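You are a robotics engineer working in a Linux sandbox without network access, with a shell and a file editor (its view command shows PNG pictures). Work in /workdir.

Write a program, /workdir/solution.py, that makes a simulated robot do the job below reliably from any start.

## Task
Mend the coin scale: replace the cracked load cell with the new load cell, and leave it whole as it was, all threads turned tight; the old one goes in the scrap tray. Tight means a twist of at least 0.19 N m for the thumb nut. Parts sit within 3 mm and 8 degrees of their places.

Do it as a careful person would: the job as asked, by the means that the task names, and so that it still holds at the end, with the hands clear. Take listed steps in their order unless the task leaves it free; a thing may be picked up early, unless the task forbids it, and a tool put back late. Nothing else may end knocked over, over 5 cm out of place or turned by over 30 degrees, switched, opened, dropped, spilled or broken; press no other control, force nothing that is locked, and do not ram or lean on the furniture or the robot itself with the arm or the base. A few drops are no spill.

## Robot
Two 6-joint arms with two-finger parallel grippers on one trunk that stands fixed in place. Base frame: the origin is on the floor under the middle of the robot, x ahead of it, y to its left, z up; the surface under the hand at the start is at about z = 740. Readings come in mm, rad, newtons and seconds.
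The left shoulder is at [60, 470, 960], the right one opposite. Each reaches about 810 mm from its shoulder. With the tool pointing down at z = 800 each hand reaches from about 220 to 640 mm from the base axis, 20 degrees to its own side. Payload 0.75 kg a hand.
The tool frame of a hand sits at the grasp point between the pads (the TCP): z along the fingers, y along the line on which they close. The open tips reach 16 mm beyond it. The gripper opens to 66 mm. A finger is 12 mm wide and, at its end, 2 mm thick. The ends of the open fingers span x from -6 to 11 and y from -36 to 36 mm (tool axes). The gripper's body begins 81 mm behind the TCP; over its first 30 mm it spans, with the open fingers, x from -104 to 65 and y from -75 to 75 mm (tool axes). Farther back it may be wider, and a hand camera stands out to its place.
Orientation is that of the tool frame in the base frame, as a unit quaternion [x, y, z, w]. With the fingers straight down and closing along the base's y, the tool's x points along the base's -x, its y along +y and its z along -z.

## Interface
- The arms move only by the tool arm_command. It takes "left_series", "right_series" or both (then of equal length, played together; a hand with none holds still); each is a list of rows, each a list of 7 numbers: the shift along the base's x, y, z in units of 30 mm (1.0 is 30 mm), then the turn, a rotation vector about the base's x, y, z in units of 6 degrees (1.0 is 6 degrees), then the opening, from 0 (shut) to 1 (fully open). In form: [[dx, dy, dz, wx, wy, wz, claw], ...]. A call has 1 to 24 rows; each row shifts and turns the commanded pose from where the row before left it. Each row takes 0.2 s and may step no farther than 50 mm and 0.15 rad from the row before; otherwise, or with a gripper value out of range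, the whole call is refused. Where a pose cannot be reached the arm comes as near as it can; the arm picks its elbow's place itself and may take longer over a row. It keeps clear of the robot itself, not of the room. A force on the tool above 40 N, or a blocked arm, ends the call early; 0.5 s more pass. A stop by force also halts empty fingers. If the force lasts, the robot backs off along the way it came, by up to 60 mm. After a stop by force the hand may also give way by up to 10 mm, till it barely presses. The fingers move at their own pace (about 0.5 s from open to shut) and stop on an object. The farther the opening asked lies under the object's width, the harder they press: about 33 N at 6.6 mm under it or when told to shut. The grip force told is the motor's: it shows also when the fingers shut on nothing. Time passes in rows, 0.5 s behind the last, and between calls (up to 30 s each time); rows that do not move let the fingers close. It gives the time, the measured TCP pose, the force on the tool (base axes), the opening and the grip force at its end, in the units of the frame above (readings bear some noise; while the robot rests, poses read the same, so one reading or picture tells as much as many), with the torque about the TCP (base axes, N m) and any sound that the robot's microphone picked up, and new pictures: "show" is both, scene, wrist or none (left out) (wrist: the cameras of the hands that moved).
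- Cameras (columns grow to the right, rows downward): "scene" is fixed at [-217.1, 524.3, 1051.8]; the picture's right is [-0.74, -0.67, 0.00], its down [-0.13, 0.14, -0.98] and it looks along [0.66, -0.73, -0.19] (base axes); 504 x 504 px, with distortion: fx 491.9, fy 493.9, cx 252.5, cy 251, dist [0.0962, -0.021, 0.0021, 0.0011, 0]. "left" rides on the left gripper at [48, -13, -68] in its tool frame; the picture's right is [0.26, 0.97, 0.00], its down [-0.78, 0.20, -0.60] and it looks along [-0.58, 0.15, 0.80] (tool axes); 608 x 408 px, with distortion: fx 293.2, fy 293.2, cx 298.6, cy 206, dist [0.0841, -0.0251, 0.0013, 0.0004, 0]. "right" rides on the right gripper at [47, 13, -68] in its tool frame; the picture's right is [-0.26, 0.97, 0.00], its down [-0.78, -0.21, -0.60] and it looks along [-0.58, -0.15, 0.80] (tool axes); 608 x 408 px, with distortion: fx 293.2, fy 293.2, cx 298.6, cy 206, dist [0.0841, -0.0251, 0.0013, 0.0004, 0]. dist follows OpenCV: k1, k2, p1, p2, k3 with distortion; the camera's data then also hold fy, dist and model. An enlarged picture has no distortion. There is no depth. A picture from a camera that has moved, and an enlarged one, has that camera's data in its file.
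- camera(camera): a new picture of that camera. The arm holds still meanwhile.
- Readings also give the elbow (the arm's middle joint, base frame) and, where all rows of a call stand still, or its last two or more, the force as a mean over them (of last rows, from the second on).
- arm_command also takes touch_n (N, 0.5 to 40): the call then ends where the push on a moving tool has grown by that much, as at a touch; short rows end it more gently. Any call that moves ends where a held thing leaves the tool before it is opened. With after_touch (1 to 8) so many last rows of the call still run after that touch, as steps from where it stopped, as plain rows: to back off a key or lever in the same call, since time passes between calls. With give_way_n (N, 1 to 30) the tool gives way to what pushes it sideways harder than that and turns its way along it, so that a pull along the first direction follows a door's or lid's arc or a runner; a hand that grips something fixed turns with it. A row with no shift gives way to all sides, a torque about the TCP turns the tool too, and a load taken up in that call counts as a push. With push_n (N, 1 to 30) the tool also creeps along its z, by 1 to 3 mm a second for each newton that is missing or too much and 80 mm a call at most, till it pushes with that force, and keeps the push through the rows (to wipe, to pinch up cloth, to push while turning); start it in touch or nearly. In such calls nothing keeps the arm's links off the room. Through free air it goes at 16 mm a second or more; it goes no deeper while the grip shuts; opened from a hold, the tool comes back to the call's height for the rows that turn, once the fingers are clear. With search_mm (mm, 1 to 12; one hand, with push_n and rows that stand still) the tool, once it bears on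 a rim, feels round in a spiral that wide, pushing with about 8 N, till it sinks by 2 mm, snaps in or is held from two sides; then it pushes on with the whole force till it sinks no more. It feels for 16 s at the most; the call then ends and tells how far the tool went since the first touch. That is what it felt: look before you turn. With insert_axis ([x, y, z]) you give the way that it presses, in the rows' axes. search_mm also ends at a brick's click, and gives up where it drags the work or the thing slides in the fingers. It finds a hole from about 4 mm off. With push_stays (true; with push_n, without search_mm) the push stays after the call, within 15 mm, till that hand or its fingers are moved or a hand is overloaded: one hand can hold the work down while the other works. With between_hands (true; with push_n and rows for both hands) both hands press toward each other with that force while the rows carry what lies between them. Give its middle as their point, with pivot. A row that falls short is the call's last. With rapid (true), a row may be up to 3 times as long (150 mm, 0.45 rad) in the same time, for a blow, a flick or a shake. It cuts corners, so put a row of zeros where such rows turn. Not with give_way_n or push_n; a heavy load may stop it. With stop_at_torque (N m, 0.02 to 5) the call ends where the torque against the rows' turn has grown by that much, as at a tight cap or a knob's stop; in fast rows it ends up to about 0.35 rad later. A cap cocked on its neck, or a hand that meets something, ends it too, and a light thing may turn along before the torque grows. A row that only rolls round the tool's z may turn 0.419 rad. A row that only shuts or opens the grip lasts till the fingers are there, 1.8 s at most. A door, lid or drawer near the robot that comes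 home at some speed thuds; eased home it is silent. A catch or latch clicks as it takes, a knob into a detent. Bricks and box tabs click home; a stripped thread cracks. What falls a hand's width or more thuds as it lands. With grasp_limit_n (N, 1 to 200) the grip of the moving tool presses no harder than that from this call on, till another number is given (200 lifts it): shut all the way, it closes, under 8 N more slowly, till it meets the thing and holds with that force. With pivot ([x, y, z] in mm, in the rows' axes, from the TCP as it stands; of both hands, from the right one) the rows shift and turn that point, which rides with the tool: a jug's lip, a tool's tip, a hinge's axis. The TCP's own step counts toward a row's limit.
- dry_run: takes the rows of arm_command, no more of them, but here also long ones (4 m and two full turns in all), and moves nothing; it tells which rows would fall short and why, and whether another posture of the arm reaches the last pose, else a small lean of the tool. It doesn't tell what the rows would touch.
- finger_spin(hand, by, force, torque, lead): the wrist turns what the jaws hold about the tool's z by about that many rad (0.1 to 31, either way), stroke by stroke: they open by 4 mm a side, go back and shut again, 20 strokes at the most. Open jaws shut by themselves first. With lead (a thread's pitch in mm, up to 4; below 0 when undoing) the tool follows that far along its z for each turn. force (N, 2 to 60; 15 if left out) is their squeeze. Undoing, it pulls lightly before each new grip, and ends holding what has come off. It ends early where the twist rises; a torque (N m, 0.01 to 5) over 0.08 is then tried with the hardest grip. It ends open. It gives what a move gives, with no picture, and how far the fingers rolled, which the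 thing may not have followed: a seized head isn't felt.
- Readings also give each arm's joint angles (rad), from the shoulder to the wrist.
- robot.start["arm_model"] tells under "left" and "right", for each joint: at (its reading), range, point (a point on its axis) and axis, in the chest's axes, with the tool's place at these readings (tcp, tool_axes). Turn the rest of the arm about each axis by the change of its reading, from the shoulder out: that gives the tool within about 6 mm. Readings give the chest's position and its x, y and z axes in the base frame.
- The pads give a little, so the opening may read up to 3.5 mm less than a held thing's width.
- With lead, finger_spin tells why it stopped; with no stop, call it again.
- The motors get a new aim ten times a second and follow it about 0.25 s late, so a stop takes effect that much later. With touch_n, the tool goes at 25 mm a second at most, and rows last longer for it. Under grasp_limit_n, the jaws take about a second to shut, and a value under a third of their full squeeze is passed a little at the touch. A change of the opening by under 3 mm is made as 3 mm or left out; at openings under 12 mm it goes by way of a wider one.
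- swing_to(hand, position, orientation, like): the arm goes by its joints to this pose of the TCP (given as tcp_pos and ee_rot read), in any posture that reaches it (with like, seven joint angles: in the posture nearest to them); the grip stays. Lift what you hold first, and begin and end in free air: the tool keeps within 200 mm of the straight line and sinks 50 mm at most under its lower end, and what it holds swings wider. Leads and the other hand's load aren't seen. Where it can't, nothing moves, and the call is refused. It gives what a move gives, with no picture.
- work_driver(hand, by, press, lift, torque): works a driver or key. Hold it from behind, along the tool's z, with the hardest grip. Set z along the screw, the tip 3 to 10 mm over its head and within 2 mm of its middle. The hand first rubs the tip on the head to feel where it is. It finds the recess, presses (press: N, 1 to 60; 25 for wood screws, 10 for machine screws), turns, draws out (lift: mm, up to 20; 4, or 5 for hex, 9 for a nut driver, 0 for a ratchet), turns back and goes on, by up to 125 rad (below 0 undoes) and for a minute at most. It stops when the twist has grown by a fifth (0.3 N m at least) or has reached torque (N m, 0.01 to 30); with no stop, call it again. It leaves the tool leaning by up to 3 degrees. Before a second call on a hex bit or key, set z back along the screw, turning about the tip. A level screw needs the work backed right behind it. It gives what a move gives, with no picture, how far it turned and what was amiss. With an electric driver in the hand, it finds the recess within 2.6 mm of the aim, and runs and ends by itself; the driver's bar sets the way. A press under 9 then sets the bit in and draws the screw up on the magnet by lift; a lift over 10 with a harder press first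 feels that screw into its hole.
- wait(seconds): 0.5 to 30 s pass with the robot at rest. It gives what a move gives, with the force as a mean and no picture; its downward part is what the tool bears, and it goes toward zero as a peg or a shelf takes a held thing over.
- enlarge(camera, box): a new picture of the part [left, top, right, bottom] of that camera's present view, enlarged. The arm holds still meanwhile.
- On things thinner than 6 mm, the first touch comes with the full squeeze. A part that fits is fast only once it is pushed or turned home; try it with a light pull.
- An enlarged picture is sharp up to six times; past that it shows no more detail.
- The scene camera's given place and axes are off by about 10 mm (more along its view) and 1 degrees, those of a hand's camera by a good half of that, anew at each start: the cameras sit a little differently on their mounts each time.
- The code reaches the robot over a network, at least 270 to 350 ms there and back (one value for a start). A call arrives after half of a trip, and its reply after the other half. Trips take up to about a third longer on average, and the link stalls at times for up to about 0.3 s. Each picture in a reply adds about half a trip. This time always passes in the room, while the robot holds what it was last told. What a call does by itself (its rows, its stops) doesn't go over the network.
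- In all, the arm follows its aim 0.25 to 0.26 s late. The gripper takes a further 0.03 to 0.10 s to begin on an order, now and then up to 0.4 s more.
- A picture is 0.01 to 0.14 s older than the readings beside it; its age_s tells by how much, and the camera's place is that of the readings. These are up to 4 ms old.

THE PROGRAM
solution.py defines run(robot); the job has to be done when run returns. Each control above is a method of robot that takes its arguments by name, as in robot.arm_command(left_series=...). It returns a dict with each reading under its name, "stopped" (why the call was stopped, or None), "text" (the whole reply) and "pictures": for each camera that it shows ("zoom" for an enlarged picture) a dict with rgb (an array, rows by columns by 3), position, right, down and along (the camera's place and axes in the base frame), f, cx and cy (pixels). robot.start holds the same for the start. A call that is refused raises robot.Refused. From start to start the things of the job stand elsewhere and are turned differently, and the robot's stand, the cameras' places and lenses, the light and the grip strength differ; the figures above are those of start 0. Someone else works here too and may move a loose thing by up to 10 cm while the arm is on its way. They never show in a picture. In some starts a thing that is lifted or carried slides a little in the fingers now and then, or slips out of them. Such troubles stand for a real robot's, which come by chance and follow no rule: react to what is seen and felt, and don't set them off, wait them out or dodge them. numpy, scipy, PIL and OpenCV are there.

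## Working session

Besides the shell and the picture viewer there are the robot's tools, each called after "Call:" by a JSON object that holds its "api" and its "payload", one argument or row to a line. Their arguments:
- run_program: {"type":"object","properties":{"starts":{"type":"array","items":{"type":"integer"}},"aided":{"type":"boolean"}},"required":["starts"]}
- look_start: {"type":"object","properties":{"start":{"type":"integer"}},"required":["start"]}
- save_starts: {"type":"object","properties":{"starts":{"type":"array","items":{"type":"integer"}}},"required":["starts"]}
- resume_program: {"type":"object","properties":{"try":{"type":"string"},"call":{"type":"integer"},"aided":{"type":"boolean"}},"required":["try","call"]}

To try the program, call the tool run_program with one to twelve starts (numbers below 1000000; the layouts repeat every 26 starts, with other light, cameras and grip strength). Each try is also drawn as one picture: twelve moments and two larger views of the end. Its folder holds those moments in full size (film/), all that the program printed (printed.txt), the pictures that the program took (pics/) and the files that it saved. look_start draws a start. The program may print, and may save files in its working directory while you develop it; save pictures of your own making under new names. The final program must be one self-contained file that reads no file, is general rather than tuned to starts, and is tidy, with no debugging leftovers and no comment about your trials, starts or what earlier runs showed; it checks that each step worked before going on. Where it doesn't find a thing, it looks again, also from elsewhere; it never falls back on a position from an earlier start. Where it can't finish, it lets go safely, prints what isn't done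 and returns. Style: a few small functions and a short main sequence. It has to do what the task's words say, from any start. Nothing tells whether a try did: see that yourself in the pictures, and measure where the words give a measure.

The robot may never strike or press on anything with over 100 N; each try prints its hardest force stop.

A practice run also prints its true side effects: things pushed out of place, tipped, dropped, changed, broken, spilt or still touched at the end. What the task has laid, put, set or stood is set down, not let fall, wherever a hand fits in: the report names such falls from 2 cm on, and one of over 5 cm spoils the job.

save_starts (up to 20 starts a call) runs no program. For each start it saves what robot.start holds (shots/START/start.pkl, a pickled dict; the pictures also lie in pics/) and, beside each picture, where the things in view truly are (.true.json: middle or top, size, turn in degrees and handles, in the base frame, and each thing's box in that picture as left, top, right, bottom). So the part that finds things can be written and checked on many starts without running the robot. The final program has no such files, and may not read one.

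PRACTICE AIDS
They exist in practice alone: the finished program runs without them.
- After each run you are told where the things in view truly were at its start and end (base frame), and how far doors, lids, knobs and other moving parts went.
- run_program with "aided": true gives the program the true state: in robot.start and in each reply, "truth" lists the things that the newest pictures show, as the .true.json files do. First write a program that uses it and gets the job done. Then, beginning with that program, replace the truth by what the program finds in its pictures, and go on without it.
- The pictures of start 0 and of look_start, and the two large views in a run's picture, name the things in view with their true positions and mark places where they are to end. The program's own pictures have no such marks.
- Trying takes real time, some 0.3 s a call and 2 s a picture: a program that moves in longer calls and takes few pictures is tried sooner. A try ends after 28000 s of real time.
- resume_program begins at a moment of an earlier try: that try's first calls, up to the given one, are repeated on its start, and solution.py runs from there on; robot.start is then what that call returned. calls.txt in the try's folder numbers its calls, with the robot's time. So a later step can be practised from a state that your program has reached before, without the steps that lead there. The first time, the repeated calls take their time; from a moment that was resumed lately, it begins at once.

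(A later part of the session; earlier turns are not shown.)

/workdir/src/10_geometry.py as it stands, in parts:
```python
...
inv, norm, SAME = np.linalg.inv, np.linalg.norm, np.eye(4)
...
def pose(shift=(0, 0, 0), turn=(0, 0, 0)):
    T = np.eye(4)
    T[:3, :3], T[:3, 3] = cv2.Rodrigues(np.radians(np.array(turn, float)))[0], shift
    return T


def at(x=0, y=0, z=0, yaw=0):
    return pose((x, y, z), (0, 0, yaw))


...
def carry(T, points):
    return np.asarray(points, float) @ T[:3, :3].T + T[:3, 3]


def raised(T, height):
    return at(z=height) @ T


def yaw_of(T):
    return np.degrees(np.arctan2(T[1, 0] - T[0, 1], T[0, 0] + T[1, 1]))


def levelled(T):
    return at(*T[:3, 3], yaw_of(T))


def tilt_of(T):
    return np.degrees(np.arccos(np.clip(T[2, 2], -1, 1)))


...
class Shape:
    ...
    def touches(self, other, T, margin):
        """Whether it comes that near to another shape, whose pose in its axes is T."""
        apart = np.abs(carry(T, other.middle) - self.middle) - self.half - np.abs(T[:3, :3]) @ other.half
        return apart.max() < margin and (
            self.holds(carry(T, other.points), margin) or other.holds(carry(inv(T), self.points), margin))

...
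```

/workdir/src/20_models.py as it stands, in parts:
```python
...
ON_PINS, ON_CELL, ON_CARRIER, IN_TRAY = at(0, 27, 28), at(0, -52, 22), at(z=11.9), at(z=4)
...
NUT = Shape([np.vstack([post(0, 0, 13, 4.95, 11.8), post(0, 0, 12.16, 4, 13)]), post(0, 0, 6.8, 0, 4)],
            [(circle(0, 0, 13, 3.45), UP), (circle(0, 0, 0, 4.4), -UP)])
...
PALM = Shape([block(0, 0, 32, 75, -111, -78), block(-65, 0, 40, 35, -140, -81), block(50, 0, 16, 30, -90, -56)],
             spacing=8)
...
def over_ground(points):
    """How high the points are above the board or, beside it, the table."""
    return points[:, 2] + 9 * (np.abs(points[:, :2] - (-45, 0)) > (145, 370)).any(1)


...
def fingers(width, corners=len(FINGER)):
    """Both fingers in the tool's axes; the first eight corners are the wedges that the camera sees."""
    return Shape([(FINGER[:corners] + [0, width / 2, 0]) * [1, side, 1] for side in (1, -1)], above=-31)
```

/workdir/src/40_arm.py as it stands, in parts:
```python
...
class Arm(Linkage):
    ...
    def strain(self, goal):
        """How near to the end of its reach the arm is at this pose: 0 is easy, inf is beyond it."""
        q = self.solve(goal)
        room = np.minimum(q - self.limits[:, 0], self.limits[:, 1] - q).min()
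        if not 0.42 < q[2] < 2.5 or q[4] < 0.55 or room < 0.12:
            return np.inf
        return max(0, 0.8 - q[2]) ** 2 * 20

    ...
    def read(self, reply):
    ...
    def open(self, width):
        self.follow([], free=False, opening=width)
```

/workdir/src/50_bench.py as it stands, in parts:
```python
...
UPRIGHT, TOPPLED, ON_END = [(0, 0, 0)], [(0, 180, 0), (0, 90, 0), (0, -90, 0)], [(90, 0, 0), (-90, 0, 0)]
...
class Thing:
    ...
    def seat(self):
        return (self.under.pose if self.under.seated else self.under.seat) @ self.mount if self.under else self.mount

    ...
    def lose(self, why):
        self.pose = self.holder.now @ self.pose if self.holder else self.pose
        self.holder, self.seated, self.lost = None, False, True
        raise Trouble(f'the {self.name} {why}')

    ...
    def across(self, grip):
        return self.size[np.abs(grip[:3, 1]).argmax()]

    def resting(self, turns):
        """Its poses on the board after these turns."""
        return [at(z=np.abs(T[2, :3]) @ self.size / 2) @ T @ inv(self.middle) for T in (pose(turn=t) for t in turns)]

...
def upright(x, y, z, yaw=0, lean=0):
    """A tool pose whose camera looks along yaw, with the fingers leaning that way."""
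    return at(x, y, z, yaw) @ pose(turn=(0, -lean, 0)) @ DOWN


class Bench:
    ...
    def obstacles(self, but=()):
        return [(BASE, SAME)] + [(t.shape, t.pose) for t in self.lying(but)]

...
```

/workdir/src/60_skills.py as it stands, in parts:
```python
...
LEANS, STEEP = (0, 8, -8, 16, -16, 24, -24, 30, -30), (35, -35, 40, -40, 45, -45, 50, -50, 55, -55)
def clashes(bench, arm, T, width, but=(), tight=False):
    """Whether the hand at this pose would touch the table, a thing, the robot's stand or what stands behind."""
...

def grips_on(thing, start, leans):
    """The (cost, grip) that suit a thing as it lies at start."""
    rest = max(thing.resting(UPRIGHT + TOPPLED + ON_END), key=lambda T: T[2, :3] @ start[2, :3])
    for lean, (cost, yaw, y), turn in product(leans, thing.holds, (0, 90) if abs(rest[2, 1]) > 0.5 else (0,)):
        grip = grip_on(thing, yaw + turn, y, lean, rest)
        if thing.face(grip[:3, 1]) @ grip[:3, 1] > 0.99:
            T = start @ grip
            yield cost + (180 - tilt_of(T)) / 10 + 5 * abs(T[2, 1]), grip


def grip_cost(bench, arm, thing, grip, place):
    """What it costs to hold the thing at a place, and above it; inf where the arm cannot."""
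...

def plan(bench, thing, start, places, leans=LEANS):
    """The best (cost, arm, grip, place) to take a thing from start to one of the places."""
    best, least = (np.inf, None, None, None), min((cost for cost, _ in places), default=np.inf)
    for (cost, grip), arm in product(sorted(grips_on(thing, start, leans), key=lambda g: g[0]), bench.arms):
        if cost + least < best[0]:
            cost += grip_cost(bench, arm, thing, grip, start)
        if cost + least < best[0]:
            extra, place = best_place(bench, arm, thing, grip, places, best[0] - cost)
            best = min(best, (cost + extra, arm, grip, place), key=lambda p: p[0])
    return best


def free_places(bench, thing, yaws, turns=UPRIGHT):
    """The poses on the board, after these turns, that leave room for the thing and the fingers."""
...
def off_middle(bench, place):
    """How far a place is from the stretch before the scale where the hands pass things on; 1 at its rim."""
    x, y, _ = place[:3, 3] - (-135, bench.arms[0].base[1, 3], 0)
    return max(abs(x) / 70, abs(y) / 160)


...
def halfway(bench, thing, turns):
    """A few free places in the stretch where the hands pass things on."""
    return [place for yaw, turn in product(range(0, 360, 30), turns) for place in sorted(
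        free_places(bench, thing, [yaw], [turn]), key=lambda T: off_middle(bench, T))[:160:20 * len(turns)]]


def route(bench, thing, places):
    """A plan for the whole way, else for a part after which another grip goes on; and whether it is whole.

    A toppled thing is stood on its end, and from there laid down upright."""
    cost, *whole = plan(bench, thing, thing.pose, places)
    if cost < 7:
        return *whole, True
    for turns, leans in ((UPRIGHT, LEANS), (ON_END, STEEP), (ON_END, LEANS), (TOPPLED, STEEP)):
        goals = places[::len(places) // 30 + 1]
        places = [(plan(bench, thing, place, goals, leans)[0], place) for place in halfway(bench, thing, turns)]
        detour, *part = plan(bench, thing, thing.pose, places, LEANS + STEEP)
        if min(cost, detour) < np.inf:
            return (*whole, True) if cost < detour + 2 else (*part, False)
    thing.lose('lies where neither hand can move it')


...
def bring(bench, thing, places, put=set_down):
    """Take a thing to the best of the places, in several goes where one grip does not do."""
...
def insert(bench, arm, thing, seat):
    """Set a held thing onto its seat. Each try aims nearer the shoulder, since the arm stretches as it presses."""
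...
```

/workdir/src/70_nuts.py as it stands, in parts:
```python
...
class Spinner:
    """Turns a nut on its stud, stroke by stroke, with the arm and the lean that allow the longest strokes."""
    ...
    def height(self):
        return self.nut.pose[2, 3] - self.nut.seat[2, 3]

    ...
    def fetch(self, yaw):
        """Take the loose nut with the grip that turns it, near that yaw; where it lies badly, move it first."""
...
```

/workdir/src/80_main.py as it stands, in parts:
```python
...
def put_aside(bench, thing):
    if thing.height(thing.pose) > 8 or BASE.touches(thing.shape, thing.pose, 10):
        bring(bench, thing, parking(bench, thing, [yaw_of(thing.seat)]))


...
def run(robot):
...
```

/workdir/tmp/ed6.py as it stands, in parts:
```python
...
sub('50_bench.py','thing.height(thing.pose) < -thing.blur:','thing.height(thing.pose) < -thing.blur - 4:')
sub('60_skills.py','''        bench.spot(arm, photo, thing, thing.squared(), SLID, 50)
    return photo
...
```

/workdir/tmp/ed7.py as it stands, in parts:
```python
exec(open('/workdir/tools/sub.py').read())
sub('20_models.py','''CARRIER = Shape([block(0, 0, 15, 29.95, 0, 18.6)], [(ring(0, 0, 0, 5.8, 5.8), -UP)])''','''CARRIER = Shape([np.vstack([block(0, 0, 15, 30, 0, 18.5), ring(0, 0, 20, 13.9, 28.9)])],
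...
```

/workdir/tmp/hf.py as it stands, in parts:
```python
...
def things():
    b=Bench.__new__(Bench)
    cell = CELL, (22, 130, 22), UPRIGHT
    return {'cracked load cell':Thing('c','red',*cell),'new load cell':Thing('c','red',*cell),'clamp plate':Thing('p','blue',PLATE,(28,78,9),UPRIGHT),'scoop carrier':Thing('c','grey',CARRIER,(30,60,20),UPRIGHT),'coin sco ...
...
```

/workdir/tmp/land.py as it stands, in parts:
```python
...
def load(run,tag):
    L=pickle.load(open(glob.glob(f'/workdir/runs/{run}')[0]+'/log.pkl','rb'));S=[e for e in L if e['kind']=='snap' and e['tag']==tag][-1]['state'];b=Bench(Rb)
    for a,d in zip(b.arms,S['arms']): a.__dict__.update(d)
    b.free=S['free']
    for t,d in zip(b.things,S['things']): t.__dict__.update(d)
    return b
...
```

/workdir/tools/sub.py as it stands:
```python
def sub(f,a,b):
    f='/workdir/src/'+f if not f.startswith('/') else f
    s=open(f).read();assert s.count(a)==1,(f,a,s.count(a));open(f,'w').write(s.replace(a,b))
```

```bash
cd /workdir && for f in exp/e9.py exp/e10.py exp/e13.py exp/e14.py; do echo "== $f"; head -c 1500 $f; done; echo; grep -l "ROUTE.*half" runs/*/log.txt | wc -l; grep -h "ROUTE" runs/*/log.txt | awk '{for(i=1;i<=NF;i++) if($i=="tilts" && ($(i+1)>33 || $(i+2)>33)) print}' | sed 's/  */ /g' | cut -c1-220 | head -30; cat tools/plancheck.py | head -40
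```

```text
== exp/e9.py
@harness
def run(robot):
    b=Bench(robot)
    survey(b);snapshot(b,'surveyed')
    for t in (b.scoop,b.carrier): bring(b,t,parking(b,t));snapshot(b,t.name.split()[-1])
    for k,t in enumerate(b.nuts):
        Spinner(b,t).undo();snapshot(b,'undone%d'%k);bring(b,t,parking(b,t));snapshot(b,'nut%d'%k)
    bring(b,b.plate,parking(b,b.plate));snapshot(b,'plate')
    bring(b,b.old,[(0,b.tray.pose@IN_TRAY@at(yaw=y)) for y in (0,180)]);snapshot(b,'old')
    a=b.arms[0]
    for T in (upright(-20,72,110,0,20),upright(0,110,100,-90,20)):
        if a.strain(T)<np.inf: travel(b,a,T);b.look(a)
    snapshot(b,'pins')
== exp/e10.py
@harness
def run(robot):
    b=Bench(robot)
    if robot.start['clock']>1:
        restore(b,BLOB)
        for a in b.arms: a.read(robot.start)
    else:
        survey(b);snapshot(b,'surveyed')
        for t in (b.scoop,b.carrier): put_aside(b,t);snapshot(b,t.name.split()[-1])
        for k,t in enumerate(b.nuts): unscrew(b,t);snapshot(b,'nut%d'%k)
        put_aside(b,b.plate);snapshot(b,'plate')
        scrap(b,b.old);snapshot(b,'old')
    refit(b,b.new);snapshot(b,'new')
    refit(b,b.plate);snapshot(b,'plate2')
    for k,t in enumerate(b.nuts[::-1]): screw_on(b,t);snapshot(b,'tight%d'%k)
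    for t in (b.carrier,b.scoop): refit(b,t);snapshot(b,t.name.split()[-1]+'2')
    for a in b.arms: rest(a)
== exp/e13.py
def zoom(bench,arm,nut,tag,k=4):
    T=arm.mount@nut.pose if nut.holder else arm.view@nut.pose
    ph=arm.last;c=ph.project(carry(T,[(0,0,8)]))[0];h=ph.size/k/2;c=np.clip(c,h,ph.size-h)
    arm.robot.enlarge(camera=arm.name,box=[int(v) for v in np.r_[c-h,c+h]])
    LOG.append(dict(kind='zoom',call=CALL[0],look=ph.call,tag=tag,T=T,view=arm.view,mount=arm.mount,width=arm.width,seat=nut.seat,held=bool(nut.holder)))
def _keep(r,arm): arm.last=r
wrap(Arm,'photo',_keep)
NM=[0]
def _m2(r,s,photo):
    NM[0]+=1
    if NM[0]%3==1: zoom(s.bench,s.arm,s.nut,'stud')
wrap(Spinner,'measure',_m2)
def main(robot):
    bench=Bench(robot);_survey(bench)
    put_aside(bench,bench.scoop);put_aside(bench,bench.carrier)
    nut=bench.nuts[1];sp=Spinner(bench,nut);arm=sp.arm;sp.undo();zoom(bench,arm,nut,'lifted')
    start=sp.middle+sp.span/2;seat=nut.seat@at(0,0,THREAD,start)
    hover(bench,arm,nut,seat,nut.depth+14);zoom(bench,arm,nut,'hover')
    for a in bench.arms: a.__dict__.pop('last',None)
    snapshot(bench,'s3')
    for k,(x,y) in enumerate([(0,0),(3,0),(0,3),(-3,0),(0,-3),(3,3),(-3,-3),(3,-3),(-3,3)]):
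        say('TRIAL',k,x,y)
        align(bench,arm,nut,at(x,y,1.5)@seat);height_over(bench,arm,nut,seat);zoom(bench,arm,nut,'above %d'%k)
        t=CALL[1]
        arm.read(robot.arm_command(**{arm.name+'_series':[[0,0,0,0,0,0,0]]*2},push_n=6 if k%2 else 4,search_mm=6,insert_axis=[0,0,-1]))
        say('SEARCH %.1fs'%(CALL[1]-t),' | '.join(l for l in arm.reply['text'].split('\n') if not l== exp/e14.py
def nuts_now(arm):
    arm.photo();return ' '.join('%d:%s'%(t['centre'][0],t['yaw']) for t in truth('thumb nut'))+' plate '+' '.join('%s %s'%(t['tilt'],t['foot_top_z']) for t in truth('clamp plate'))
def creep(arm,d,n,limit,every=1):
    for k in range(n):
        arm.read(arm.robot.arm_command(**{arm.name+'_series':[[0,0,0,0,0,d/6,0]]}));arm.aim[:3,:3]=at(yaw=d)[:3,:3]@arm.aim[:3,:3]
        over=abs(arm.moment[2])>limit
        print('  d',d,'yaw %.1f'%yaw_of(arm.now),'Mz %.2f'%arm.moment[2],'w',arm.width,nuts_now(arm) if k%every==0 or over else '',flush=True)
        if over: break
def probe(bench,nut,*runs):
    s=Spinner(bench,nut);s.regrip(s.middle+120);s.arm.open(0);print('PROBE',nut.seat[0,3],'yaw %.1f'%yaw_of(s.arm.now),nuts_now(s.arm))
    for r in runs: creep(s.arm,*r)
    s.leave();print('left',nuts_now(s.arm))
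_stroke=Spinner.stroke
def stroke(s,*a):
    b=nuts_now(s.arm);y=s.yaw;r=_stroke(s,*a);print('STROKE',s.nut.seat[0,3],a,r,'hand %.1f'%(s.yaw-y),'Mz',s.arm.moment[2],b,'->',nuts_now(s.arm),flush=True);return r
Spinner.stroke=stroke
@harness
def run(robot):
    bench=Bench(robot);survey(bench);near,far=bench.nuts
    tighten(bench,near,far)
    probe(bench,far,(-1,14,0.6),(1,24,0.7),(4,10,0.7),(-4,22,0.5))
    probe(bench,near,(1,14,0.6),(-1,24,0.6))

24
[76 165s] ROUTE scoop carrier right tilts 38 55 up [-1. 0.1 -0. ] [ 0. -1. 0.] grip at [-8.93 -6.88 9.3 ] x [-0.57 0.82 -0. ] from [-58.7 -30.4 41.71 6.04 91.66 3.94] to [-132. 54.7 30. -90. -0. 0. ] half
[100 254s] ROUTE scoop carrier right tilts 37 55 up [-1. 0. -0.] [ 0. -1. 0.] grip at [-8.93 -6.88 9.3 ] x [-0.57 0.82 -0. ] from [-58.81 -33.28 38.74 3.44 92.05 2.32] to [-132. 54.7 30. -90. -0. 0. ] half
[122 340s] ROUTE scoop carrier right tilts 33 55 up [-1. -0. -0.] [ 0. -1. 0.] grip at [-8.93 -6.88 9.3 ] x [-0.57 0.82 -0. ] from [-57.69 -20.94 45.88 -1.84 91.93 0.16] to [-132. 54.7 30. -90. -0. 0. ] half
[146 428s] ROUTE scoop carrier right tilts 37 55 up [-1. 0. -0.] [ 0. -1. 0.] grip at [-8.93 -6.88 9.3 ] x [-0.57 0.82 -0. ] from [-58.56 -33.54 39.3 3.57 92.73 2.6 ] to [-132. 54.7 30. -90. -0. 0. ] half
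[167 514s] ROUTE scoop carrier right tilts 31 55 up [-1. -0.1 -0. ] [ 0. -1. 0.] grip at [-8.93 -6.88 9.3 ] x [-0.57 0.82 -0. ] from [-57.84 -20.67 45.57 -5.36 92.31 -2. ] to [-132. 54.7 30. -90. -0. 0. ] half
[184 579s] ROUTE scoop carrier right tilts 23 55 up [-1. -0.2 0. ] [ 0. -1. 0.] grip at [-8.93 -6.88 9.3 ] x [-0.57 0.82 -0. ] from [-58.91 12.31 60.01 -17.77 86.79 -11.2 ] to [-132. 54.7 30. -90. -0. 0. ] half
[144 340s] ROUTE thumb nut right tilts 54 35 up [-0. 0. -1.] [0. 1. 0.] grip at [-0. 9.83 -5.45] x [-0. 0.57 0.82] from [ 31.33 -53.55 28.63 179.66 -0. 27.19] to [-140. 153.85 13. 90. -0. 180. ] half
[160 392s] ROUTE thumb nut left tilts 45 45 up [-0. 1. -0.] [0. 0. 1.] grip at [-0. 11.61 14.64] x [-0. -0.71 0.71] from [-144.01 156.53 16.7 90.61 0.59 -179.39] to [-124. 24. 0. 0. 0. 60.] half
[269 614s] ROUTE clamp plate left tilts 39 30 up [ 0.4 -0. 0.9] [0. 0. 1.] grip at [-0. 6. 21.14] x [-0. 0.87 -0.5 ] from [ -4.48 142.21 6.64 -0.65 -26.68 72.9 ] to [ 0. 72. 50. 0. 0. 90.] whole
[319 716s] ROUTE thumb nut left tilts 38 50 up [-0. 0. -1.] [0. 1. 0.] grip at [-0. 7.71 -2.67] x [-0. -0.77 -0.64] from [-86.19 187.43 12.78 178.78 0. 112.53] to [-140. 46.5 13. 90. 0. 0. ] half
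[339 783s] ROUTE thumb nut right tilts 53 35 up [0. 1. 0.] [0. 0. 1.] grip at [-0. 10.25 16.33] x [-0. -0.82 0.57] from [-145.63 44.87 12.95 88.48 -0.17 0.97] to [-116. 104. 0. 0. 0. 180.] half
exec(open('/workdir/tools/dev.py').read())
import time,types
def fake(n):
    r=types.SimpleNamespace(start=pickle.load(open(f'/workdir/shots/{n}/start.pkl','rb')))
    T={}
    for f in glob.glob(f'/workdir/shots/{n}/pics/*.true.json'):
        for t in json.load(open(f))['things']: T[t['name']]=t
    b=Bench(r);c=np.array(T['coin scale base']['centre']);o=np.r_[c[:2],749]
    for a in b.arms: a.base=at(*-o);a.q=a.solve(upright(-100,100*a.side,150,-30*a.side))
    t=T['new load cell'];b.new.pose=at(*(np.array(t['centre'])-o-[0,0,16.5]),t['yaw']+90);b.tray.pose=at(-115,-250);b.tray.lost=b.new.lost=False
    b.free[2:-2,2:-2]=True
    for y in (195,275): b.free[(np.abs(b.CELLS[...,0]+130)<26)&(np.abs(b.CELLS[...,1]-y)<12)]=False
    b.free[(b.CELLS[...,0]>92)]=False
    return b,o
def f(P): return '(%d,%d,%d)'%(*P[:2,3],round(yaw_of(P)))
def go(b,t,places,out):
    for _ in range(3):
        arm,grip,place,whole=route(b,t,places)
        cost=plan(b,t,t.pose,[(0,place)])[0]
        out.append('%s %s%d→%s c%.1f'%(t.name.split()[-1] if t not in(b.old,b.new) else t.name[:3],arm.name[0],round(180-tilt_of(grip)),f(place),cost));t.pose=place;t.seated=False
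        if whole: return
for n in map(int,sys.argv[1:]):
    b,o=fake(n);out=[];t0=time.time()
    try:
        for t in (b.scoop,b.carrier): go(b,t,parking(b,t),out)
        for t in b.nuts:
            s=Spinner(b,t);out.append('SPIN %s lean %d span %d'%(s.arm.name[0],s.lean,s.span));t.pose=raised(t.seat,6);go(b,t,parking(b,t),out)
        go(b,b.plate,parking(b,b.plate),out)
        go(b,b.old,[(0,b.tray.pose@IN_TRAY@at(yaw=y)) for y in (0,180)],out)
        go(b,b.new,[(0,b.old.seat)],out)
        go(b,b.plate,[(0,b.plate.seat)],out)
        for t in b.nuts[::-1]: go(b,t,[(0,raised(t.seat,6))],out);t.pose=t.seat
        for t in (b.carrier,b.scoop): go(b,t,[(0,t.seat)],out)
    except Trouble as e: out.append('TROUBLE '+str(e))
    print(n,o[:2],'%.0fs'%(time.time()-t0),' | '.join(out),flush=True)
```

```bash
cd /workdir && python3 - <<'E'
import glob,re
n=0
for d in sorted(glob.glob('runs/0[12]*')):
    try: L=open(d+'/log.txt').read().split('\n')
    except: continue
    n+=1
    for i,l in enumerate(L):
        if 'TROUBLE' in l and 'not in the fingers' in l:
            ds=[]
            for m in L[i+1:]:
                if 'discover' in m and 'True' in m and 'views' in m: ds.append(m)
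                if 'ROUTE' in m or 'TROUBLE' in m or 'DONE' in m or len(ds)==2: break
            rt=[]
            for m in L[i+1:]:
                if 'ROUTE' in m: rt.append(m.split()[-1][0])
                if 'DONE' in m: break
            w=re.sub(r' is not in the fingers','',l.split('TROUBLE')[1]).replace("'",'').replace('attempt, ','').replace(', check_grip, lose','')
            print(d[5:],w[:70],'|',re.sub(r'\s+',' ',ds[-1].split('views')[1].split('truth')[0]) if ds else None,''.join(rt))
print(n)
E
```

```text
020_start40  the thumb nut [screw_on, run_down, stroke] | None 
020_start41  the thumb nut [run, unscrew, undo] | None wwww
020_start41  the thumb nut [unscrew, put_aside, bring, take, lift] | None www
020_start41  the thumb nut [unscrew, put_aside, bring, take, lift] | None w
020_start41  the clamp plate [put_aside, bring, take, lift] | None ww
020_start41  the clamp plate [put_aside, bring, take, lift] | None w
020_start41  the clamp plate [put_aside, bring, take, lift] | None 
020_start43  the scoop carrier [bring, set_down, hover, travel, go] | None hhhhhh
020_start43  the scoop carrier [put_aside, bring, take, lift] | None hhhhh
020_start43  the scoop carrier [put_aside, bring, take, lift] | None hhhh
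020_start43  the scoop carrier [put_aside, bring, take, lift] | None hhh
020_start43  the scoop carrier [put_aside, bring, take, lift] | None hh
020_start43  the scoop carrier [put_aside, bring, take, lift] | None h
020_start43  the scoop carrier [put_aside, bring, take, lift] | None 
020_start44  the thumb nut [run, unscrew, undo] | None 
020_start45  the thumb nut [run, unscrew, undo] | None 
020_start46  the thumb nut [run, unscrew, undo] | None w
020_start46  the thumb nut [unscrew, put_aside, bring, take, lift] | None 
020_start47  the thumb nut [park, set_down, hover, travel, go] | None 
020_start50  the thumb nut [run, unscrew, undo] | None 
020_start51  the thumb nut [screw_on, run_down, stroke] | None 
024_start43  the thumb nut [park, set_down, lower, release, _tr1] | None w
024_start46  the thumb nut [set_down, hover, travel, check_move, _tr1] | None w
025_start53  the coin scoop [take, lift, go, check_move, _tr1] |  [-130.48 73.43 0.24 0.29 -0.96 1.22] up [0.02 0.01 1. ]  w
025_start54  the thumb nut [set_down, hover, travel, check_move, _tr1] |  [ 31.33 -53.55 28.63 179.66 -0. 27.19] up [-0. 0.01 -1. ]  hhw
025_start59  the thumb nut [set_down, hover, travel, check_move, _tr1] |  [-34.19 207.17 0.48 2.12 0. 16.71] up [0. 0.04 1. ]  
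025_start62  the thumb nut [put_on, hover, travel, check_move, _tr1] |  [-91.93 -80.6 -0.07 4.97 -0. -10.9 ] up [0. 0.09 1. ]  
027_start69  the thumb nut [put_on, hover, travel, check_move, _tr1] |  [ 136.62 -120.48 -11.09 5.99 -0. -90.1 ] up [0. 0.1 0.99]  
029_start76  the clamp plate [seat_on, hover, travel, check_move, _tr1] |  [ -4.48 142.21 6.64 -0.65 -26.68 72.9 ] up [ 0.45 -0.01 0.89]  w
029_start80  the new load cell [lift, draw_up, go, check_move, _tr1] |  [ -9.43 212.6 -0.17 0.2 0.49 11.47] up [-0.01 0. 1. ]  hw
029_start81  the clamp plate [lift, draw_up, go, check_move, _tr1] |  [-136.12 240.97 0.41 0.24 1.61 90.35] up [-0.03 0. 1. ]  w
029_start83  the clamp plate [lift, draw_up, go, check_move, _tr1] |  [-61.67 211.36 -0.41 0.01 0.51 91.53] up [-0.01 0. 1. ]  w
029_start83  the thumb nut [put_on, hover, travel, check_move, _tr1] |  [-86.19 187.43 12.78 178.78 0. 112.53] up [-0. 0.02 -1. ]  hhw
83
```

```bash
cd /workdir && cat > tmp/flipmap.py <<'E'
import sys
a=sys.argv[1:];sys.argv=['x','0']
exec(open('/workdir/tmp/land.py').read().split("if __name__")[0])
b=load(a[0],'s8');t=b.nuts[1];t.seated=t.lost=False;t.holder=None;t.pose=at(-100,340,0)
print(a[0],inv(b.arms[0].base)[:3,3].round(),[(o.name.split()[-1],*o.pose[:2,3].round().astype(int).tolist()) for o in b.things[3:]])
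rest=t.resting(ON_END)[0];spots={tuple(P[:2,3].round()) for P in free_places(b,t,[0])}
S=np.array(sorted(spots));t0=time.time()
for x in range(60,-170,-32):
    row=''
    for y in range(330,-340,-48):
        if norm(S-(x,y),axis=1).min()>6: row+='   # ';continue
        n=[0,0]
        for yaw in range(0,360,30):
            P=at(x,y,0,yaw)@rest;ok=[0,0]
            for (c,g),arm in product(grips_on(t,P,STEEP),b.arms):
                for k,sg in enumerate((1,-1)):
                    # tilt of the tool once the nut stands upright / upside down
                    if not ok[k] and sg*g[2,2]<-0.55 and abs(g[2,1])<0.1 and grip_cost(b,arm,t,g,P)<np.inf:
                        Q=at(-100,250)@t.resting(UPRIGHT+TOPPLED)[k]@g
                        ok[k]=all(over_ground(carry(Q,p.points)).min()>=m for p,m in ((fingers(33),-5),(PALM,0)))
            n=[n[0]+ok[0],n[1]+ok[1]]
        row+=' %x/%x '%tuple(n)
    print('%4d'%x,row,flush=True)
print(time.time()-t0)
E
export OMP_NUM_THREADS=1 OPENBLAS_NUM_THREADS=1
(timeout 550 python3 tmp/flipmap.py 027_start65 > tmp/m1.txt 2>&1 &  timeout 550 python3 tmp/flipmap.py 029_start80 > tmp/m2.txt 2>&1; wait); cat tmp/m1.txt tmp/m2.txt
```

```text
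027_start65 [455.  72. 749.] [('nut', 35, 152), ('nut', -100, 340), ('carrier', -20, 160), ('scoop', -132, 65), ('tray', -112, -249)]
  60  8/8  9/9  5/5    #    #    #    #    #    #    #  2/2  4/4  5/5  5/5 
  28  a/a  9/9  8/8    #    #    #    #    #    #    #  2/2  2/2  3/3  6/6 
  -4  b/b  9/9  9/9    #    #    #    #    #    #    #  3/3  3/3  3/3  4/4 
 -36  b/b  9/9  9/9    #    #    #    #    #    #    #    #    #    #    # 
 -68  b/b  9/9  8/8    #    #    #    #    #    #    #    #    #    #    # 
-100    #    #  9/9    #    #    #    #    #    #    #    #    #    #    # 
-132    #    #  9/9    #    #    #    #    #  1/1  1/1    #    #    #    # 
-164    #    #    #    #    #    #    #    #    #    #    #    #    #    # 
13.293753623962402
029_start80 [ 495. -117.  749.] [('nut', 54, -159), ('nut', -100, 340), ('carrier', -3, -167), ('scoop', -133, -72), ('tray', -115, -250)]
  60  4/4  4/4  3/3  2/2    #    #    #    #    #    #    #    #  3/3  6/6 
  28  6/6  5/5  3/3  2/2    #    #    #    #    #    #    #    #  3/3  4/4 
  -4  6/6  6/6  4/4  2/2    #    #    #    #    #    #    #    #  3/3  5/5 
 -36  8/8  6/6  4/4  4/4    #    #    #    #    #    #    #    #    #    # 
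 -68  8/8  7/7  6/6  4/4    #    #    #    #    #    #    #    #    #    # 
-100    #    #    #    #    #    #    #    #    #    #    #    #    #    # 
-132  c/c    #    #    #  6/6  5/5  4/4    #    #    #    #    #    #    # 
-164    #    #    #    #    #    #    #    #    #    #    #    #    #    # 
11.051870107650757
```

```bash
cd /workdir && cat > tools/landmc.py <<'E'
"""landmc.py seed count case... : random landings, planning only"""
import sys,os
a=sys.argv[1:];sys.argv=['x',a[0]]
_l=open('/workdir/tmp/land.py').read().split("if __name__")[0]
if os.environ.get('SRC'): _l=_l.replace("open('/workdir/tools/dev.py').read()","open('/workdir/tools/dev.py').read().replace('/src/','/%s/')"%os.environ['SRC'])
exec(_l)
RUNS=[os.path.basename(d) for d in sorted(glob.glob('/workdir/runs/02[79]_*')) if not d.endswith('69')]
CASES={'nut3':('s2',3),'nut4':('s3',4),'nut9':('s8',4),'nut10':('s9',3),'plate5':('s4',2),'plate8':('s7',2),'carrier2':('s1',5),'carrier':('s11',5),'cell':('s6',1),'old':('s5',0),'scoop':('s12',6)}
TR=[]
def take(b,arm,t,grip): TR.append('%s%d'%(arm.name[0],180-tilt_of(t.pose@grip)))
def set_down(b,arm,t,place): t.pose=at(*rng2.normal(0,1.5,2))@place@at(yaw=0);TR.append('(%d,%d)'%tuple(place[:2,3]))
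bring.__defaults__=(set_down,)
def sample(b,t,k):
    rest=t.resting(UPRIGHT+TOPPLED)[k];ends=t.seat[:2,3],(t.pose[:2,3] if not t.seated else np.array([-30,150]))
    while True:
        u=rng.uniform();x,y=u*ends[0]+(1-u)*ends[1]+rng.normal(0,55 if t.shape is NUT else 25,2)
        if x>140 or x<-185: continue
        for z in (-9,0,15.9):
            P=at(x,y,z,rng.uniform(0,360))@rest;c=(P@t.middle)[:3,3]
            if z!=(15.9 if abs(c[0])<66 and abs(c[1])<106 else -9 if c[0]>100 else 0): continue
            if t.height(P)>-1 and not any(s.touches(t.shape,inv(T)@raised(P,0.6),0) for s,T in b.obstacles([t])): return P
ONLY=os.environ.get('ONLY')
for n in range(int(a[1])):
    for case in a[2:]:
        rng=np.random.default_rng([int(a[0]),n,sum(map(ord,case))]);rng2=np.random.default_rng(1)
        if ONLY and f'{n}{case}' not in ONLY.split(','): continue
        name,k=case.split(':');tag,i=CASES[name];run=RUNS[rng.integers(len(RUNS))]
        b=load(run,tag);t=b.things[i];t.pose=P=sample(b,t,int(k));t.seated=t.lost=False;TR.clear();t0=time.time();res='ok'
        first=any(grip_cost(b,arm,t,g,P)<np.inf for (c,g),arm in product(grips_on(t,P,LEANS+STEEP),b.arms))
        try:
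            if name in('nut9','nut10'): sp=Spinner(b,t);sp.fetch(sp.middle+sp.span/2)
            elif name in('nut3','nut4','plate5','carrier2'): put_aside(b,t)
            elif name=='old': bring(b,t,[(0,levelled(b.tray.pose)@IN_TRAY@at(yaw=yaw)@r) for yaw,r in product((0,180),t.resting(UPRIGHT+TOPPLED))])
            else: bring(b,t,[(0,t.seat)])
        except Trouble as e: res='FAIL' if first else 'NOGRIP'
        print(n,case,res,run[9:],inv(b.arms[0].base)[:2,3].round().astype(int).tolist(),(P@t.middle)[:3,3].round().astype(int).tolist(),int(yaw_of(P)),' '.join(TR),'%.0fs'%(time.time()-t0),flush=True)
E
export OMP_NUM_THREADS=1 OPENBLAS_NUM_THREADS=1
(SRC=old/src_k timeout 560 python3 tools/landmc.py 1 12 nut9:1 > tmp/m1.txt 2>&1 &  SRC=old/src_k timeout 560 python3 tools/landmc.py 2 12 nut10:1 > tmp/m2.txt 2>&1; wait); cat tmp/m1.txt tmp/m2.txt | cut -c1-150
```

```text
0 nut9:1 ok 70 [465, -18] [81, 185, 7] 0 l50 (-112,125) l50 (-116,112) l0 (44,152) l14 20s
1 nut9:1 ok 67 [445, -40] [28, 156, 7] 0 l45 (-148,105) l50 (-132,152) l0 (44,152) l14 14s
2 nut9:1 ok 75 [457, -15] [12, 186, 7] 0 l50 (-142,83) l0 (-132,1) l54 (-156,24) l0 (44,152) l14 36s
3 nut9:1 NOGRIP 85 [451, -36] [91, 42, 7] 0  25s
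4 nut9:1 ok 77 [448, -13] [138, 112, -2] 0 l29 (-124,-40) r35 (-129,-36) r0 (-132,38) r54 (-116,128) l0 (-36,152) l14 69s
5 nut9:1 ok 67 [445, -40] [46, 106, 22] 0 l7 (-132,-16) r35 (-138,56) l0 (-132,57) l50 (-132,152) l0 (44,152) l14 62s
6 nut9:1 ok 80 [495, -117] [-8, 166, 7] 0 l35 (-137,148) l45 (-68,224) l7 (-44,152) r26 28s
7 nut9:1 ok 66 [438, -20] [-30, 193, 7] 0 l39 (-114,16) r0 (-133,-56) r50 (-68,160) l0 (-4,152) l14 48s
8 nut9:1 ok 65 [455, 72] [-121, 186, 7] 0 l50 (-73,148) l35 (-132,152) l0 (-76,152) l0 20s
9 nut9:1 ok 84 [464, -71] [60, 17, 22] 0 r16 (-132,88) l50 (-110,123) l45 (-68,192) l0 (60,192) l26 43s
10 nut9:1 NOGRIP 67 [445, -40] [44, 25, 22] 0  26s
11 nut9:1 ok 78 [475, -30] [52, 137, 7] 0 l40 (-144,125) l50 (-124,128) l0 (44,152) l7 22s
0 nut10:1 ok 79 [499, 74] [-86, 121, 7] 0 l50 (-89,156) l35 (-116,-56) l0 (-52,152) l0 20s
1 nut10:1 ok 70 [465, -18] [60, 52, 22] 0 l16 (-148,128) l39 (-144,101) l35 (-132,40) l0 (-4,152) l0 42s
2 nut10:1 ok 76 [465, -20] [-28, 131, 7] 0 l39 (-111,90) l50 (-140,104) l0 (-4,152) l0 20s
3 nut10:1 ok 88 [455, -61] [52, 4, 22] 0 r7 (-148,-48) l35 (-138,40) r0 (-132,46) r50 (-148,-48) r0 (52,-272) r14 68s
4 nut10:1 ok 75 [457, -15] [-43, 187, 7] 0 l39 (-111,90) l50 (-132,80) l0 (-4,152) l0 19s
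5 nut10:1 ok 81 [464, 13] [51, 177, 7] 0 l45 (-65,188) l45 (-76,208) l0 (-4,152) l0 20s
6 nut10:1 FAIL 74 [441, 79] [64, 194, 7] 0  20s
7 nut10:1 ok 86 [462, -71] [-24, 147, 7] 0 l50 (-118,59) r54 (-116,-48) r0 (52,-272) r14 19s
8 nut10:1 ok 84 [464, -71] [-6, 131, 7] 0 l50 (-87,138) l45 (-68,192) l0 (-4,152) l14 16s
9 nut10:1 ok 72 [466, -69] [25, 157, 7] 0 l0 (-52,192) l39 (-140,246) l45 (-68,168) l0 (-4,152) l14 35s
10 nut10:1 ok 71 [516, -123] [64, -74, 22] 0 r54 (-135,122) l45 (-116,120) r0 (52,-160) r7 20s
11 nut10:1 ok 70 [465, -18] [-88, 137, 6] 0 l50 (-110,67) l50 (-148,128) l0 (-4,152) l0 19s
```

```bash
cd /workdir && python3 - <<'E'
exec(open('tools/sub.py').read())
sub('60_skills.py','''    """A few free places in the stretch where the hands pass things on."""
    return [place for yaw, turn in product(range(0, 360, 30), turns) for place in sorted(
        free_places(bench, thing, [yaw], [turn]), key=lambda T: off_middle(bench, T))[:160:20 * len(turns)]]
''','''    """Some free places: in the stretch where the hands pass things on, and as many all over the board."""
    for yaw, turn in product(range(0, 360, 30), turns):
        places = sorted(free_places(bench, thing, [yaw], [turn]), key=lambda T: off_middle(bench, T))
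        yield from places[:160:20 * len(turns)] + places[160 + yaw // 5::len(places) * len(turns) // 9 + 1]
''')
sub('60_skills.py','''        goals = places[::len(places) // 30 + 1]
        places = [(plan(bench, thing, place, goals, leans)[0], place) for place in halfway(bench, thing, turns)]
''','''        goals = places[::len(places) // 30 + 1]
        places = [(plan(bench, thing, place, goals, leans)[0], place) for place in halfway(bench, thing, turns)]
        places = [(onward, place) for onward, place in places if onward < np.inf]
''')
E
grep -n "def halfway" -A 24 src/60_skills.py
export OMP_NUM_THREADS=1 OPENBLAS_NUM_THREADS=1
(timeout 560 python3 tools/landmc.py 1 12 nut9:1 > tmp/m1.txt 2>&1 &  timeout 560 python3 tools/landmc.py 2 12 nut10:1 > tmp/m2.txt 2>&1; wait); cat tmp/m1.txt tmp/m2.txt | cut -c1-150
```

```text
101:def halfway(bench, thing, turns):
102-    """Some free places: in the stretch where the hands pass things on, and as many all over the board."""
103-    for yaw, turn in product(range(0, 360, 30), turns):
104-        places = sorted(free_places(bench, thing, [yaw], [turn]), key=lambda T: off_middle(bench, T))
105-        yield from places[:160:20 * len(turns)] + places[160 + yaw // 5::len(places) * len(turns) // 9 + 1]
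106-
107-
108-def route(bench, thing, places):
109-    """A plan for the whole way, else for a part after which another grip goes on; and whether it is whole.
110-
111-    A toppled thing is stood on its end, and from there laid down upright."""
112-    cost, *whole = plan(bench, thing, thing.pose, places)
113-    if cost < 7:
114-        return *whole, True
115-    for turns, leans in ((UPRIGHT, LEANS), (ON_END, STEEP), (ON_END, LEANS), (TOPPLED, STEEP)):
116-        goals = places[::len(places) // 30 + 1]
117-        places = [(plan(bench, thing, place, goals, leans)[0], place) for place in halfway(bench, thing, turns)]
118-        places = [(onward, place) for onward, place in places if onward < np.inf]
119-        detour, *part = plan(bench, thing, thing.pose, places, LEANS + STEEP)
120-        if min(cost, detour) < np.inf:
121-            return (*whole, True) if cost < detour + 2 else (*part, False)
122-    thing.lose('lies where neither hand can move it')
123-
124-
125-def hand_points(bench, arm):
0 nut9:1 ok 70 [465, -18] [81, 185, 7] 0 l39 (52,286) l45 (-28,264) l0 (44,152) l14 34s
1 nut9:1 ok 67 [445, -40] [28, 156, 7] 0 l40 (-100,326) l45 (-100,328) l0 (44,152) l14 29s
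2 nut9:1 ok 75 [457, -15] [12, 186, 7] 0 l50 (-28,321) l45 (-44,320) l0 (44,152) l14 35s
3 nut9:1 NOGRIP 85 [451, -36] [91, 42, 7] 0  43s
4 nut9:1 ok 77 [448, -13] [138, 112, -2] 0 l29 (-20,232) l35 (36,318) l45 (-60,256) l0 (-36,152) l14 72s
5 nut9:1 ok 67 [445, -40] [46, 106, 22] 0 l7 (-76,184) l35 (-68,310) l45 (-76,272) l0 (44,152) l14 73s
6 nut9:1 ok 80 [495, -117] [-8, 166, 7] 0 l35 (-8,341) l45 (-52,288) l7 (-44,152) r26 46s
7 nut9:1 ok 66 [438, -20] [-30, 193, 7] 0 l39 (-52,310) l45 (-132,232) l0 (-4,152) l14 43s
8 nut9:1 ok 65 [455, 72] [-121, 186, 7] 0 l35 (31,317) l45 (-4,272) l0 (-76,152) l0 42s
9 nut9:1 ok 84 [464, -71] [60, 17, 22] 0 r50 (-47,210) l45 (-60,328) l0 (60,192) l26 41s
10 nut9:1 NOGRIP 67 [445, -40] [44, 25, 22] 0  48s
11 nut9:1 ok 78 [475, -30] [52, 137, 7] 0 l35 (-76,286) l45 (-44,328) l0 (44,152) l7 37s
0 nut10:1 ok 79 [499, 74] [-86, 121, 7] 0 l35 (-15,333) l45 (-68,256) l0 (-52,152) l0 32s
1 nut10:1 ok 70 [465, -18] [60, 52, 22] 0 l16 (-20,248) l35 (36,326) l45 (-20,248) l0 (-4,152) l0 79s
2 nut10:1 ok 76 [465, -20] [-28, 131, 7] 0 l40 (-52,254) l45 (-68,256) l0 (-4,152) l0 31s
3 nut10:1 ok 88 [455, -61] [52, 4, 22] 0 r7 (-148,-48) l35 (-48,309) l50 (-124,72) r0 (52,-272) r14 93s
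4 nut10:1 ok 75 [457, -15] [-43, 187, 7] 0 l35 (-8,333) l45 (-76,280) l0 (-4,152) l0 30s
5 nut10:1 ok 81 [464, 13] [51, 177, 7] 0 l35 (4,286) l45 (-68,280) l0 (-4,152) l0 34s
6 nut10:1 ok 74 [441, 79] [64, 194, 7] 0 l39 (24,293) l45 (-12,264) l0 (52,152) l0 38s
7 nut10:1 ok 86 [462, -71] [-24, 147, 7] 0 l50 (-4,342) l50 (-148,72) r0 (52,-272) r14 46s
8 nut10:1 ok 84 [464, -71] [-6, 131, 7] 0 l50 (-108,233) l45 (-116,336) l0 (-4,152) l14 37s
9 nut10:1 ok 72 [466, -69] [25, 157, 7] 0 l0 (-76,296) l35 (31,309) l45 (-76,312) l0 (-4,152) l14 80s
10 nut10:1 ok 71 [516, -123] [64, -74, 22] 0 r50 (-20,-262) r35 (-156,72) r0 (52,-160) r7 40s
```

```bash
cd /workdir && cat > tmp/landmap3.py <<'E'
import sys
a=sys.argv[1:];sys.argv=['x','0']
exec(open('/workdir/tmp/land.py').read().split("if __name__")[0])
run,tag,i,k=a[0],a[1],int(a[2]),int(a[3])
b=load(run,tag);t=b.things[i];rest=t.resting(UPRIGHT+TOPPLED)[k]
def ok_(arm,g,P,m):
    T=P@g
    if T[2,2]>-0.55 or arm.strain(raised(T,45))==np.inf: return False
    return not clashes(b,arm,T,33,[t],True)
print(run,tag,t.name,k,inv(b.arms[0].base)[:3,3].round())
h0=t.holds;h1=[(0,a,0) for a in range(0,360,15)]
def rolled(g,r): return g@pose((0,0,12))@pose(turn=(r,0,0))@pose((0,0,-12-13*np.sin(np.radians(abs(r)))))
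for x in (120,100,90,46,40,34,28):
    row=''
    for y in range(110,-61,-15):
        z=28 if abs(x)<36 and 52<y<92 else 15.9 if abs(x)<66 and abs(y)<106 else 0 if x<101 else -9
        P=at(x,y,z,0)@rest
        if any(s.touches(t.shape,inv(T)@raised(P,0.6),0) for s,T in b.obstacles([t])): row+='#';continue
        t.pose=P;t.seated=t.lost=False
        ok='X'
        for sym,h,rs in (('.',h0,(0,)),('y',h1,(0,)),('1',h1,(8,-8)),('2',h1,(14,-14)),('3',h1,(20,-20))):
            t.holds=h
            if any(ok_(arm,rolled(g,r),P,-1) for (c,g),arm,r in product(sorted(grips_on(t,P,LEANS+STEEP[:4]),key=lambda g:g[0]),b.arms,rs)): ok=sym;break
        row+=ok
    print('%4d'%x,row,flush=True)
E
export OMP_NUM_THREADS=1 OPENBLAS_NUM_THREADS=1
f(){ timeout 270 python3 tmp/landmap3.py $1 s8 4 0 > tmp/$2.txt 2>&1; }
( (f 029_start78 m1; f 029_start85 m3) & (f 029_start79 m2; f 029_start84 m4); wait); paste tmp/m1.txt tmp/m2.txt tmp/m3.txt tmp/m4.txt | expand -t 24
```

```text
029_start78 s8 thumb nut 0 [475. -30. 749.]     029_start79 s8 thumb nut 0 [499.  74. 749.]     029_start85 s8 thumb nut 0 [451. -36. 749.]     029_start84 s8 thumb nut 0 [464. -71. 749.]
 120 ....y1......        120 ....y1.12yXX        120 ....yy......        120 ............
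 100 ............        100 ....y..1223X        100 ............        100 ............
  90 ..y..11.....         90 ..yyyy.1X22X         90 ..y1111.....         90 .11211......
  46 #####1y.....         46 #####y......         46 #####.......         46 #####.......
  40 #####2yy....         40 #####1......         40 #####yy.....         40 #####y......
  34 #####321....         34 #####3.1.y..         34 #####321....         34 #####.......
  28 #####3322y..         28 #####X.23y..         28 #####3321...         28 #####3......
```

```bash
cd /workdir && export OMP_NUM_THREADS=1 OPENBLAS_NUM_THREADS=1
(timeout 570 python3 tools/landmc.py 3 60 plate5:0 plate8:0 > tmp/m1.txt 2>&1 &  timeout 570 python3 tools/landmc.py 4 40 nut9:0 nut3:0 carrier:0 scoop:0 cell:0 old:0 > tmp/m2.txt 2>&1; wait); cat tmp/m1.txt tmp/m2.txt | awk '{c[$2" "$3]++} END{for(k in c) print k,c[k]}' | sort; cat tmp/m1.txt tmp/m2.txt | grep -v " ok " | cut -c1-120
```

```text
carrier:0 NOGRIP 2
carrier:0 ok 38
cell:0 ok 40
nut3:0 NOGRIP 1
nut3:0 ok 39
nut9:0 NOGRIP 1
nut9:0 ok 39
old:0 ok 40
plate5:0 NOGRIP 8
plate5:0 ok 52
plate8:0 ok 60
scoop:0 ok 40
1 plate5:0 NOGRIP 76 [465, -20] [36, 30, 20] 115  49s
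12 plate5:0 NOGRIP 73 [450, 39] [56, 38, 20] 144  43s
17 plate5:0 NOGRIP 75 [457, -15] [6, 26, 20] -95  40s
26 plate5:0 NOGRIP 77 [448, -13] [-15, 162, 4] 179  40s
31 plate5:0 NOGRIP 71 [516, -123] [-42, 130, 4] -81  30s
33 plate5:0 NOGRIP 64 [451, 31] [12, 32, 20] -83  35s
52 plate5:0 NOGRIP 68 [449, -14] [31, 34, 20] 88  49s
53 plate5:0 NOGRIP 71 [516, -123] [18, 8, 20] 54  36s
15 nut9:0 NOGRIP 71 [516, -123] [54, 59, 22] 115  44s
21 nut3:0 NOGRIP 68 [449, -14] [39, 36, 22] -26  40s
21 carrier:0 NOGRIP 85 [451, -36] [-44, -219, 10] -169  29s
29 carrier:0 NOGRIP 64 [451, 31] [53, 29, 26] 167  19s
```

```bash
cd /workdir && python3 - <<'E'
exec(open('tools/sub.py').read())
sub('60_skills.py','''def grips_on(thing, start, leans):
    """The (cost, grip) that suit a thing as it lies at start."""
''','''def grips_on(thing, start, leans, roll):
    """The (cost, grip) that suit a thing as it lies at start; roll tips one finger up."""
''')
sub('60_skills.py','''            T = start @ grip
            yield cost + (180 - tilt_of(T)) / 10 + 5 * abs(T[2, 1]), grip
''','''            grip = grip @ pose((0, 0, 12), (roll, 0, 0)) @ at(z=-12 - abs(roll) * (thing.across(grip) / 115 - 0.08))
            T = start @ grip
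            yield cost + (180 - tilt_of(T)) / 10 + 5 * abs(T[2, 1]), grip
''')
sub('60_skills.py','''def plan(bench, thing, start, places, leans=LEANS):''','''def plan(bench, thing, start, places, leans=LEANS, roll=0):''')
sub('60_skills.py','''sorted(grips_on(thing, start, leans), key''','''sorted(grips_on(thing, start, leans, roll), key''')
sub('60_skills.py','''    """Some free places: in the stretch where the hands pass things on, and as many all over the board."""
    for yaw, turn in product(range(0, 360, 30), turns):
        places = sorted(free_places(bench, thing, [yaw], [turn]), key=lambda T: off_middle(bench, T))
        yield from places[:160:20 * len(turns)] + places[160 + yaw // 5::len(places) * len(turns) // 9 + 1]
''','''    """Some free (cost, place): where the hands pass things on, and as many all over the board."""
    for yaw, turn in product(range(0, 360, 30), turns):
        places = sorted(free_places(bench, thing, [yaw], [turn]), key=lambda T: off_middle(bench, T))
        for place in places[:160:20 * len(turns)] + places[160 + yaw // 5::len(places) * len(turns) // 9 + 1]:
            yield max(0, off_middle(bench, place) - 1), place
''')
sub('60_skills.py','''    A toppled thing is stood on its end, and from there laid down upright."""''','''    A toppled thing is stood on its end, and from there laid down upright; a cornered one is pinched askew."""''')
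sub('60_skills.py','''        places = [(plan(bench, thing, place, goals, leans)[0], place) for place in halfway(bench, thing, turns)]
''','''        places = [(extra + plan(bench, thing, P, goals, leans)[0], P) for extra, P in halfway(bench, thing, turns)]
''')
sub('60_skills.py','''            return (*whole, True) if cost < detour + 2 else (*part, False)
    thing.lose(''','''            return (*whole, True) if cost < detour + 2 else (*part, False)
    for roll in (7, -7, 14, -14):
        cost, *part = plan(bench, thing, thing.pose, list(halfway(bench, thing, UPRIGHT + TOPPLED)), LEANS, roll)
        if cost < np.inf:
            return *part, False
    thing.lose(''')
E
sed -i 's/grips_on(t,P,LEANS+STEEP)/grips_on(t,P,LEANS+STEEP,*([] if os.environ.get("SRC") else [0]))/' tools/landmc.py
cat > tmp/same.py <<'E'
import sys,os
sys.argv=['x','0']
_l=open('/workdir/tmp/land.py').read().split("if __name__")[0]
if os.environ.get('SRC'): _l=_l.replace("open('/workdir/tools/dev.py').read()","open('/workdir/tools/dev.py').read().replace('/src/','/%s/')"%os.environ['SRC'])
exec(_l)
RUNS=[os.path.basename(d) for d in sorted(glob.glob('/workdir/runs/02[79]_*')) if not d.endswith('69')]
TR=[]
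def take(b,arm,t,grip): TR.append('%s%d'%(arm.name[0],180-tilt_of(t.pose@grip)))
def set_down(b,arm,t,place): t.pose=place;t.seated=False;TR.append('(%d,%d,%d)'%(*place[:2,3],yaw_of(place)))
bring.__defaults__=(set_down,)
for run in RUNS:
    TR.clear();t0=time.time()
    for tag,i in (('s0',6),('s1',5),('s4',2),('s5',0),('s6',1),('s7',2),('s11',5),('s12',6)):
        b=load(run,tag);t=b.things[i];n=len(TR)
        if tag in('s0','s1','s4'): put_aside(b,t)
        elif tag=='s5': bring(b,t,[(0,levelled(b.tray.pose)@IN_TRAY@at(yaw=yaw)@r) for yaw,r in product((0,180),t.resting(UPRIGHT+TOPPLED))])
        else: bring(b,t,[(0,t.seat)])
        if len(TR)-n==2: del TR[n:]
        else: TR.insert(n,tag)
    print(run[9:],' '.join(TR),'%.0fs'%(time.time()-t0),flush=True)
E
export OMP_NUM_THREADS=1 OPENBLAS_NUM_THREADS=1
(SRC=old/src_k timeout 570 python3 tmp/same.py > tmp/m1.txt 2>&1 &  timeout 570 python3 tmp/same.py > tmp/m2.txt 2>&1; wait); paste -d'\n' tmp/m1.txt tmp/m2.txt | awk 'NF>2' | cut -c1-150
```

```text
65 s5 l0 (-140,-80,29) r0 (-115,-250,0) 1s
65 s5 l0 (-140,-80,29) r0 (-115,-250,0) 1s
72 s6 l0 (-108,104,0) r16 (0,27,0) 3s
72 s6 l0 (-108,104,0) r16 (0,27,0) 3s
74 s5 l0 (-156,-72,0) r0 (-115,-250,0) 1s
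74 s5 l0 (-156,-72,0) r0 (-115,-250,0) 1s
79 s5 l0 (-140,-80,150) r0 (-115,-250,0) 1s
79 s5 l0 (-140,-80,150) r0 (-115,-250,0) 2s
80 s6 l0 (-132,88,29) r16 (0,27,0) 4s
80 s6 l0 (-132,88,29) r16 (0,27,0) 5s
82 s6 l5 (-132,112,0) r16 (0,27,0) 5s
82 s6 l5 (-132,112,0) r16 (0,27,0) 6s
84 s6 l7 (-132,88,0) r16 (0,27,0) 2s
84 s6 l7 (-132,88,0) r16 (0,27,0) 2s
86 s6 l0 (-124,56,0) r16 (0,27,0) 3s
86 s6 l0 (-124,56,0) r16 (0,27,0) 3s
88 s6 l2 (-132,48,0) r16 (0,27,0) 4s
88 s6 l2 (-132,48,0) r16 (0,27,0) 5s
```

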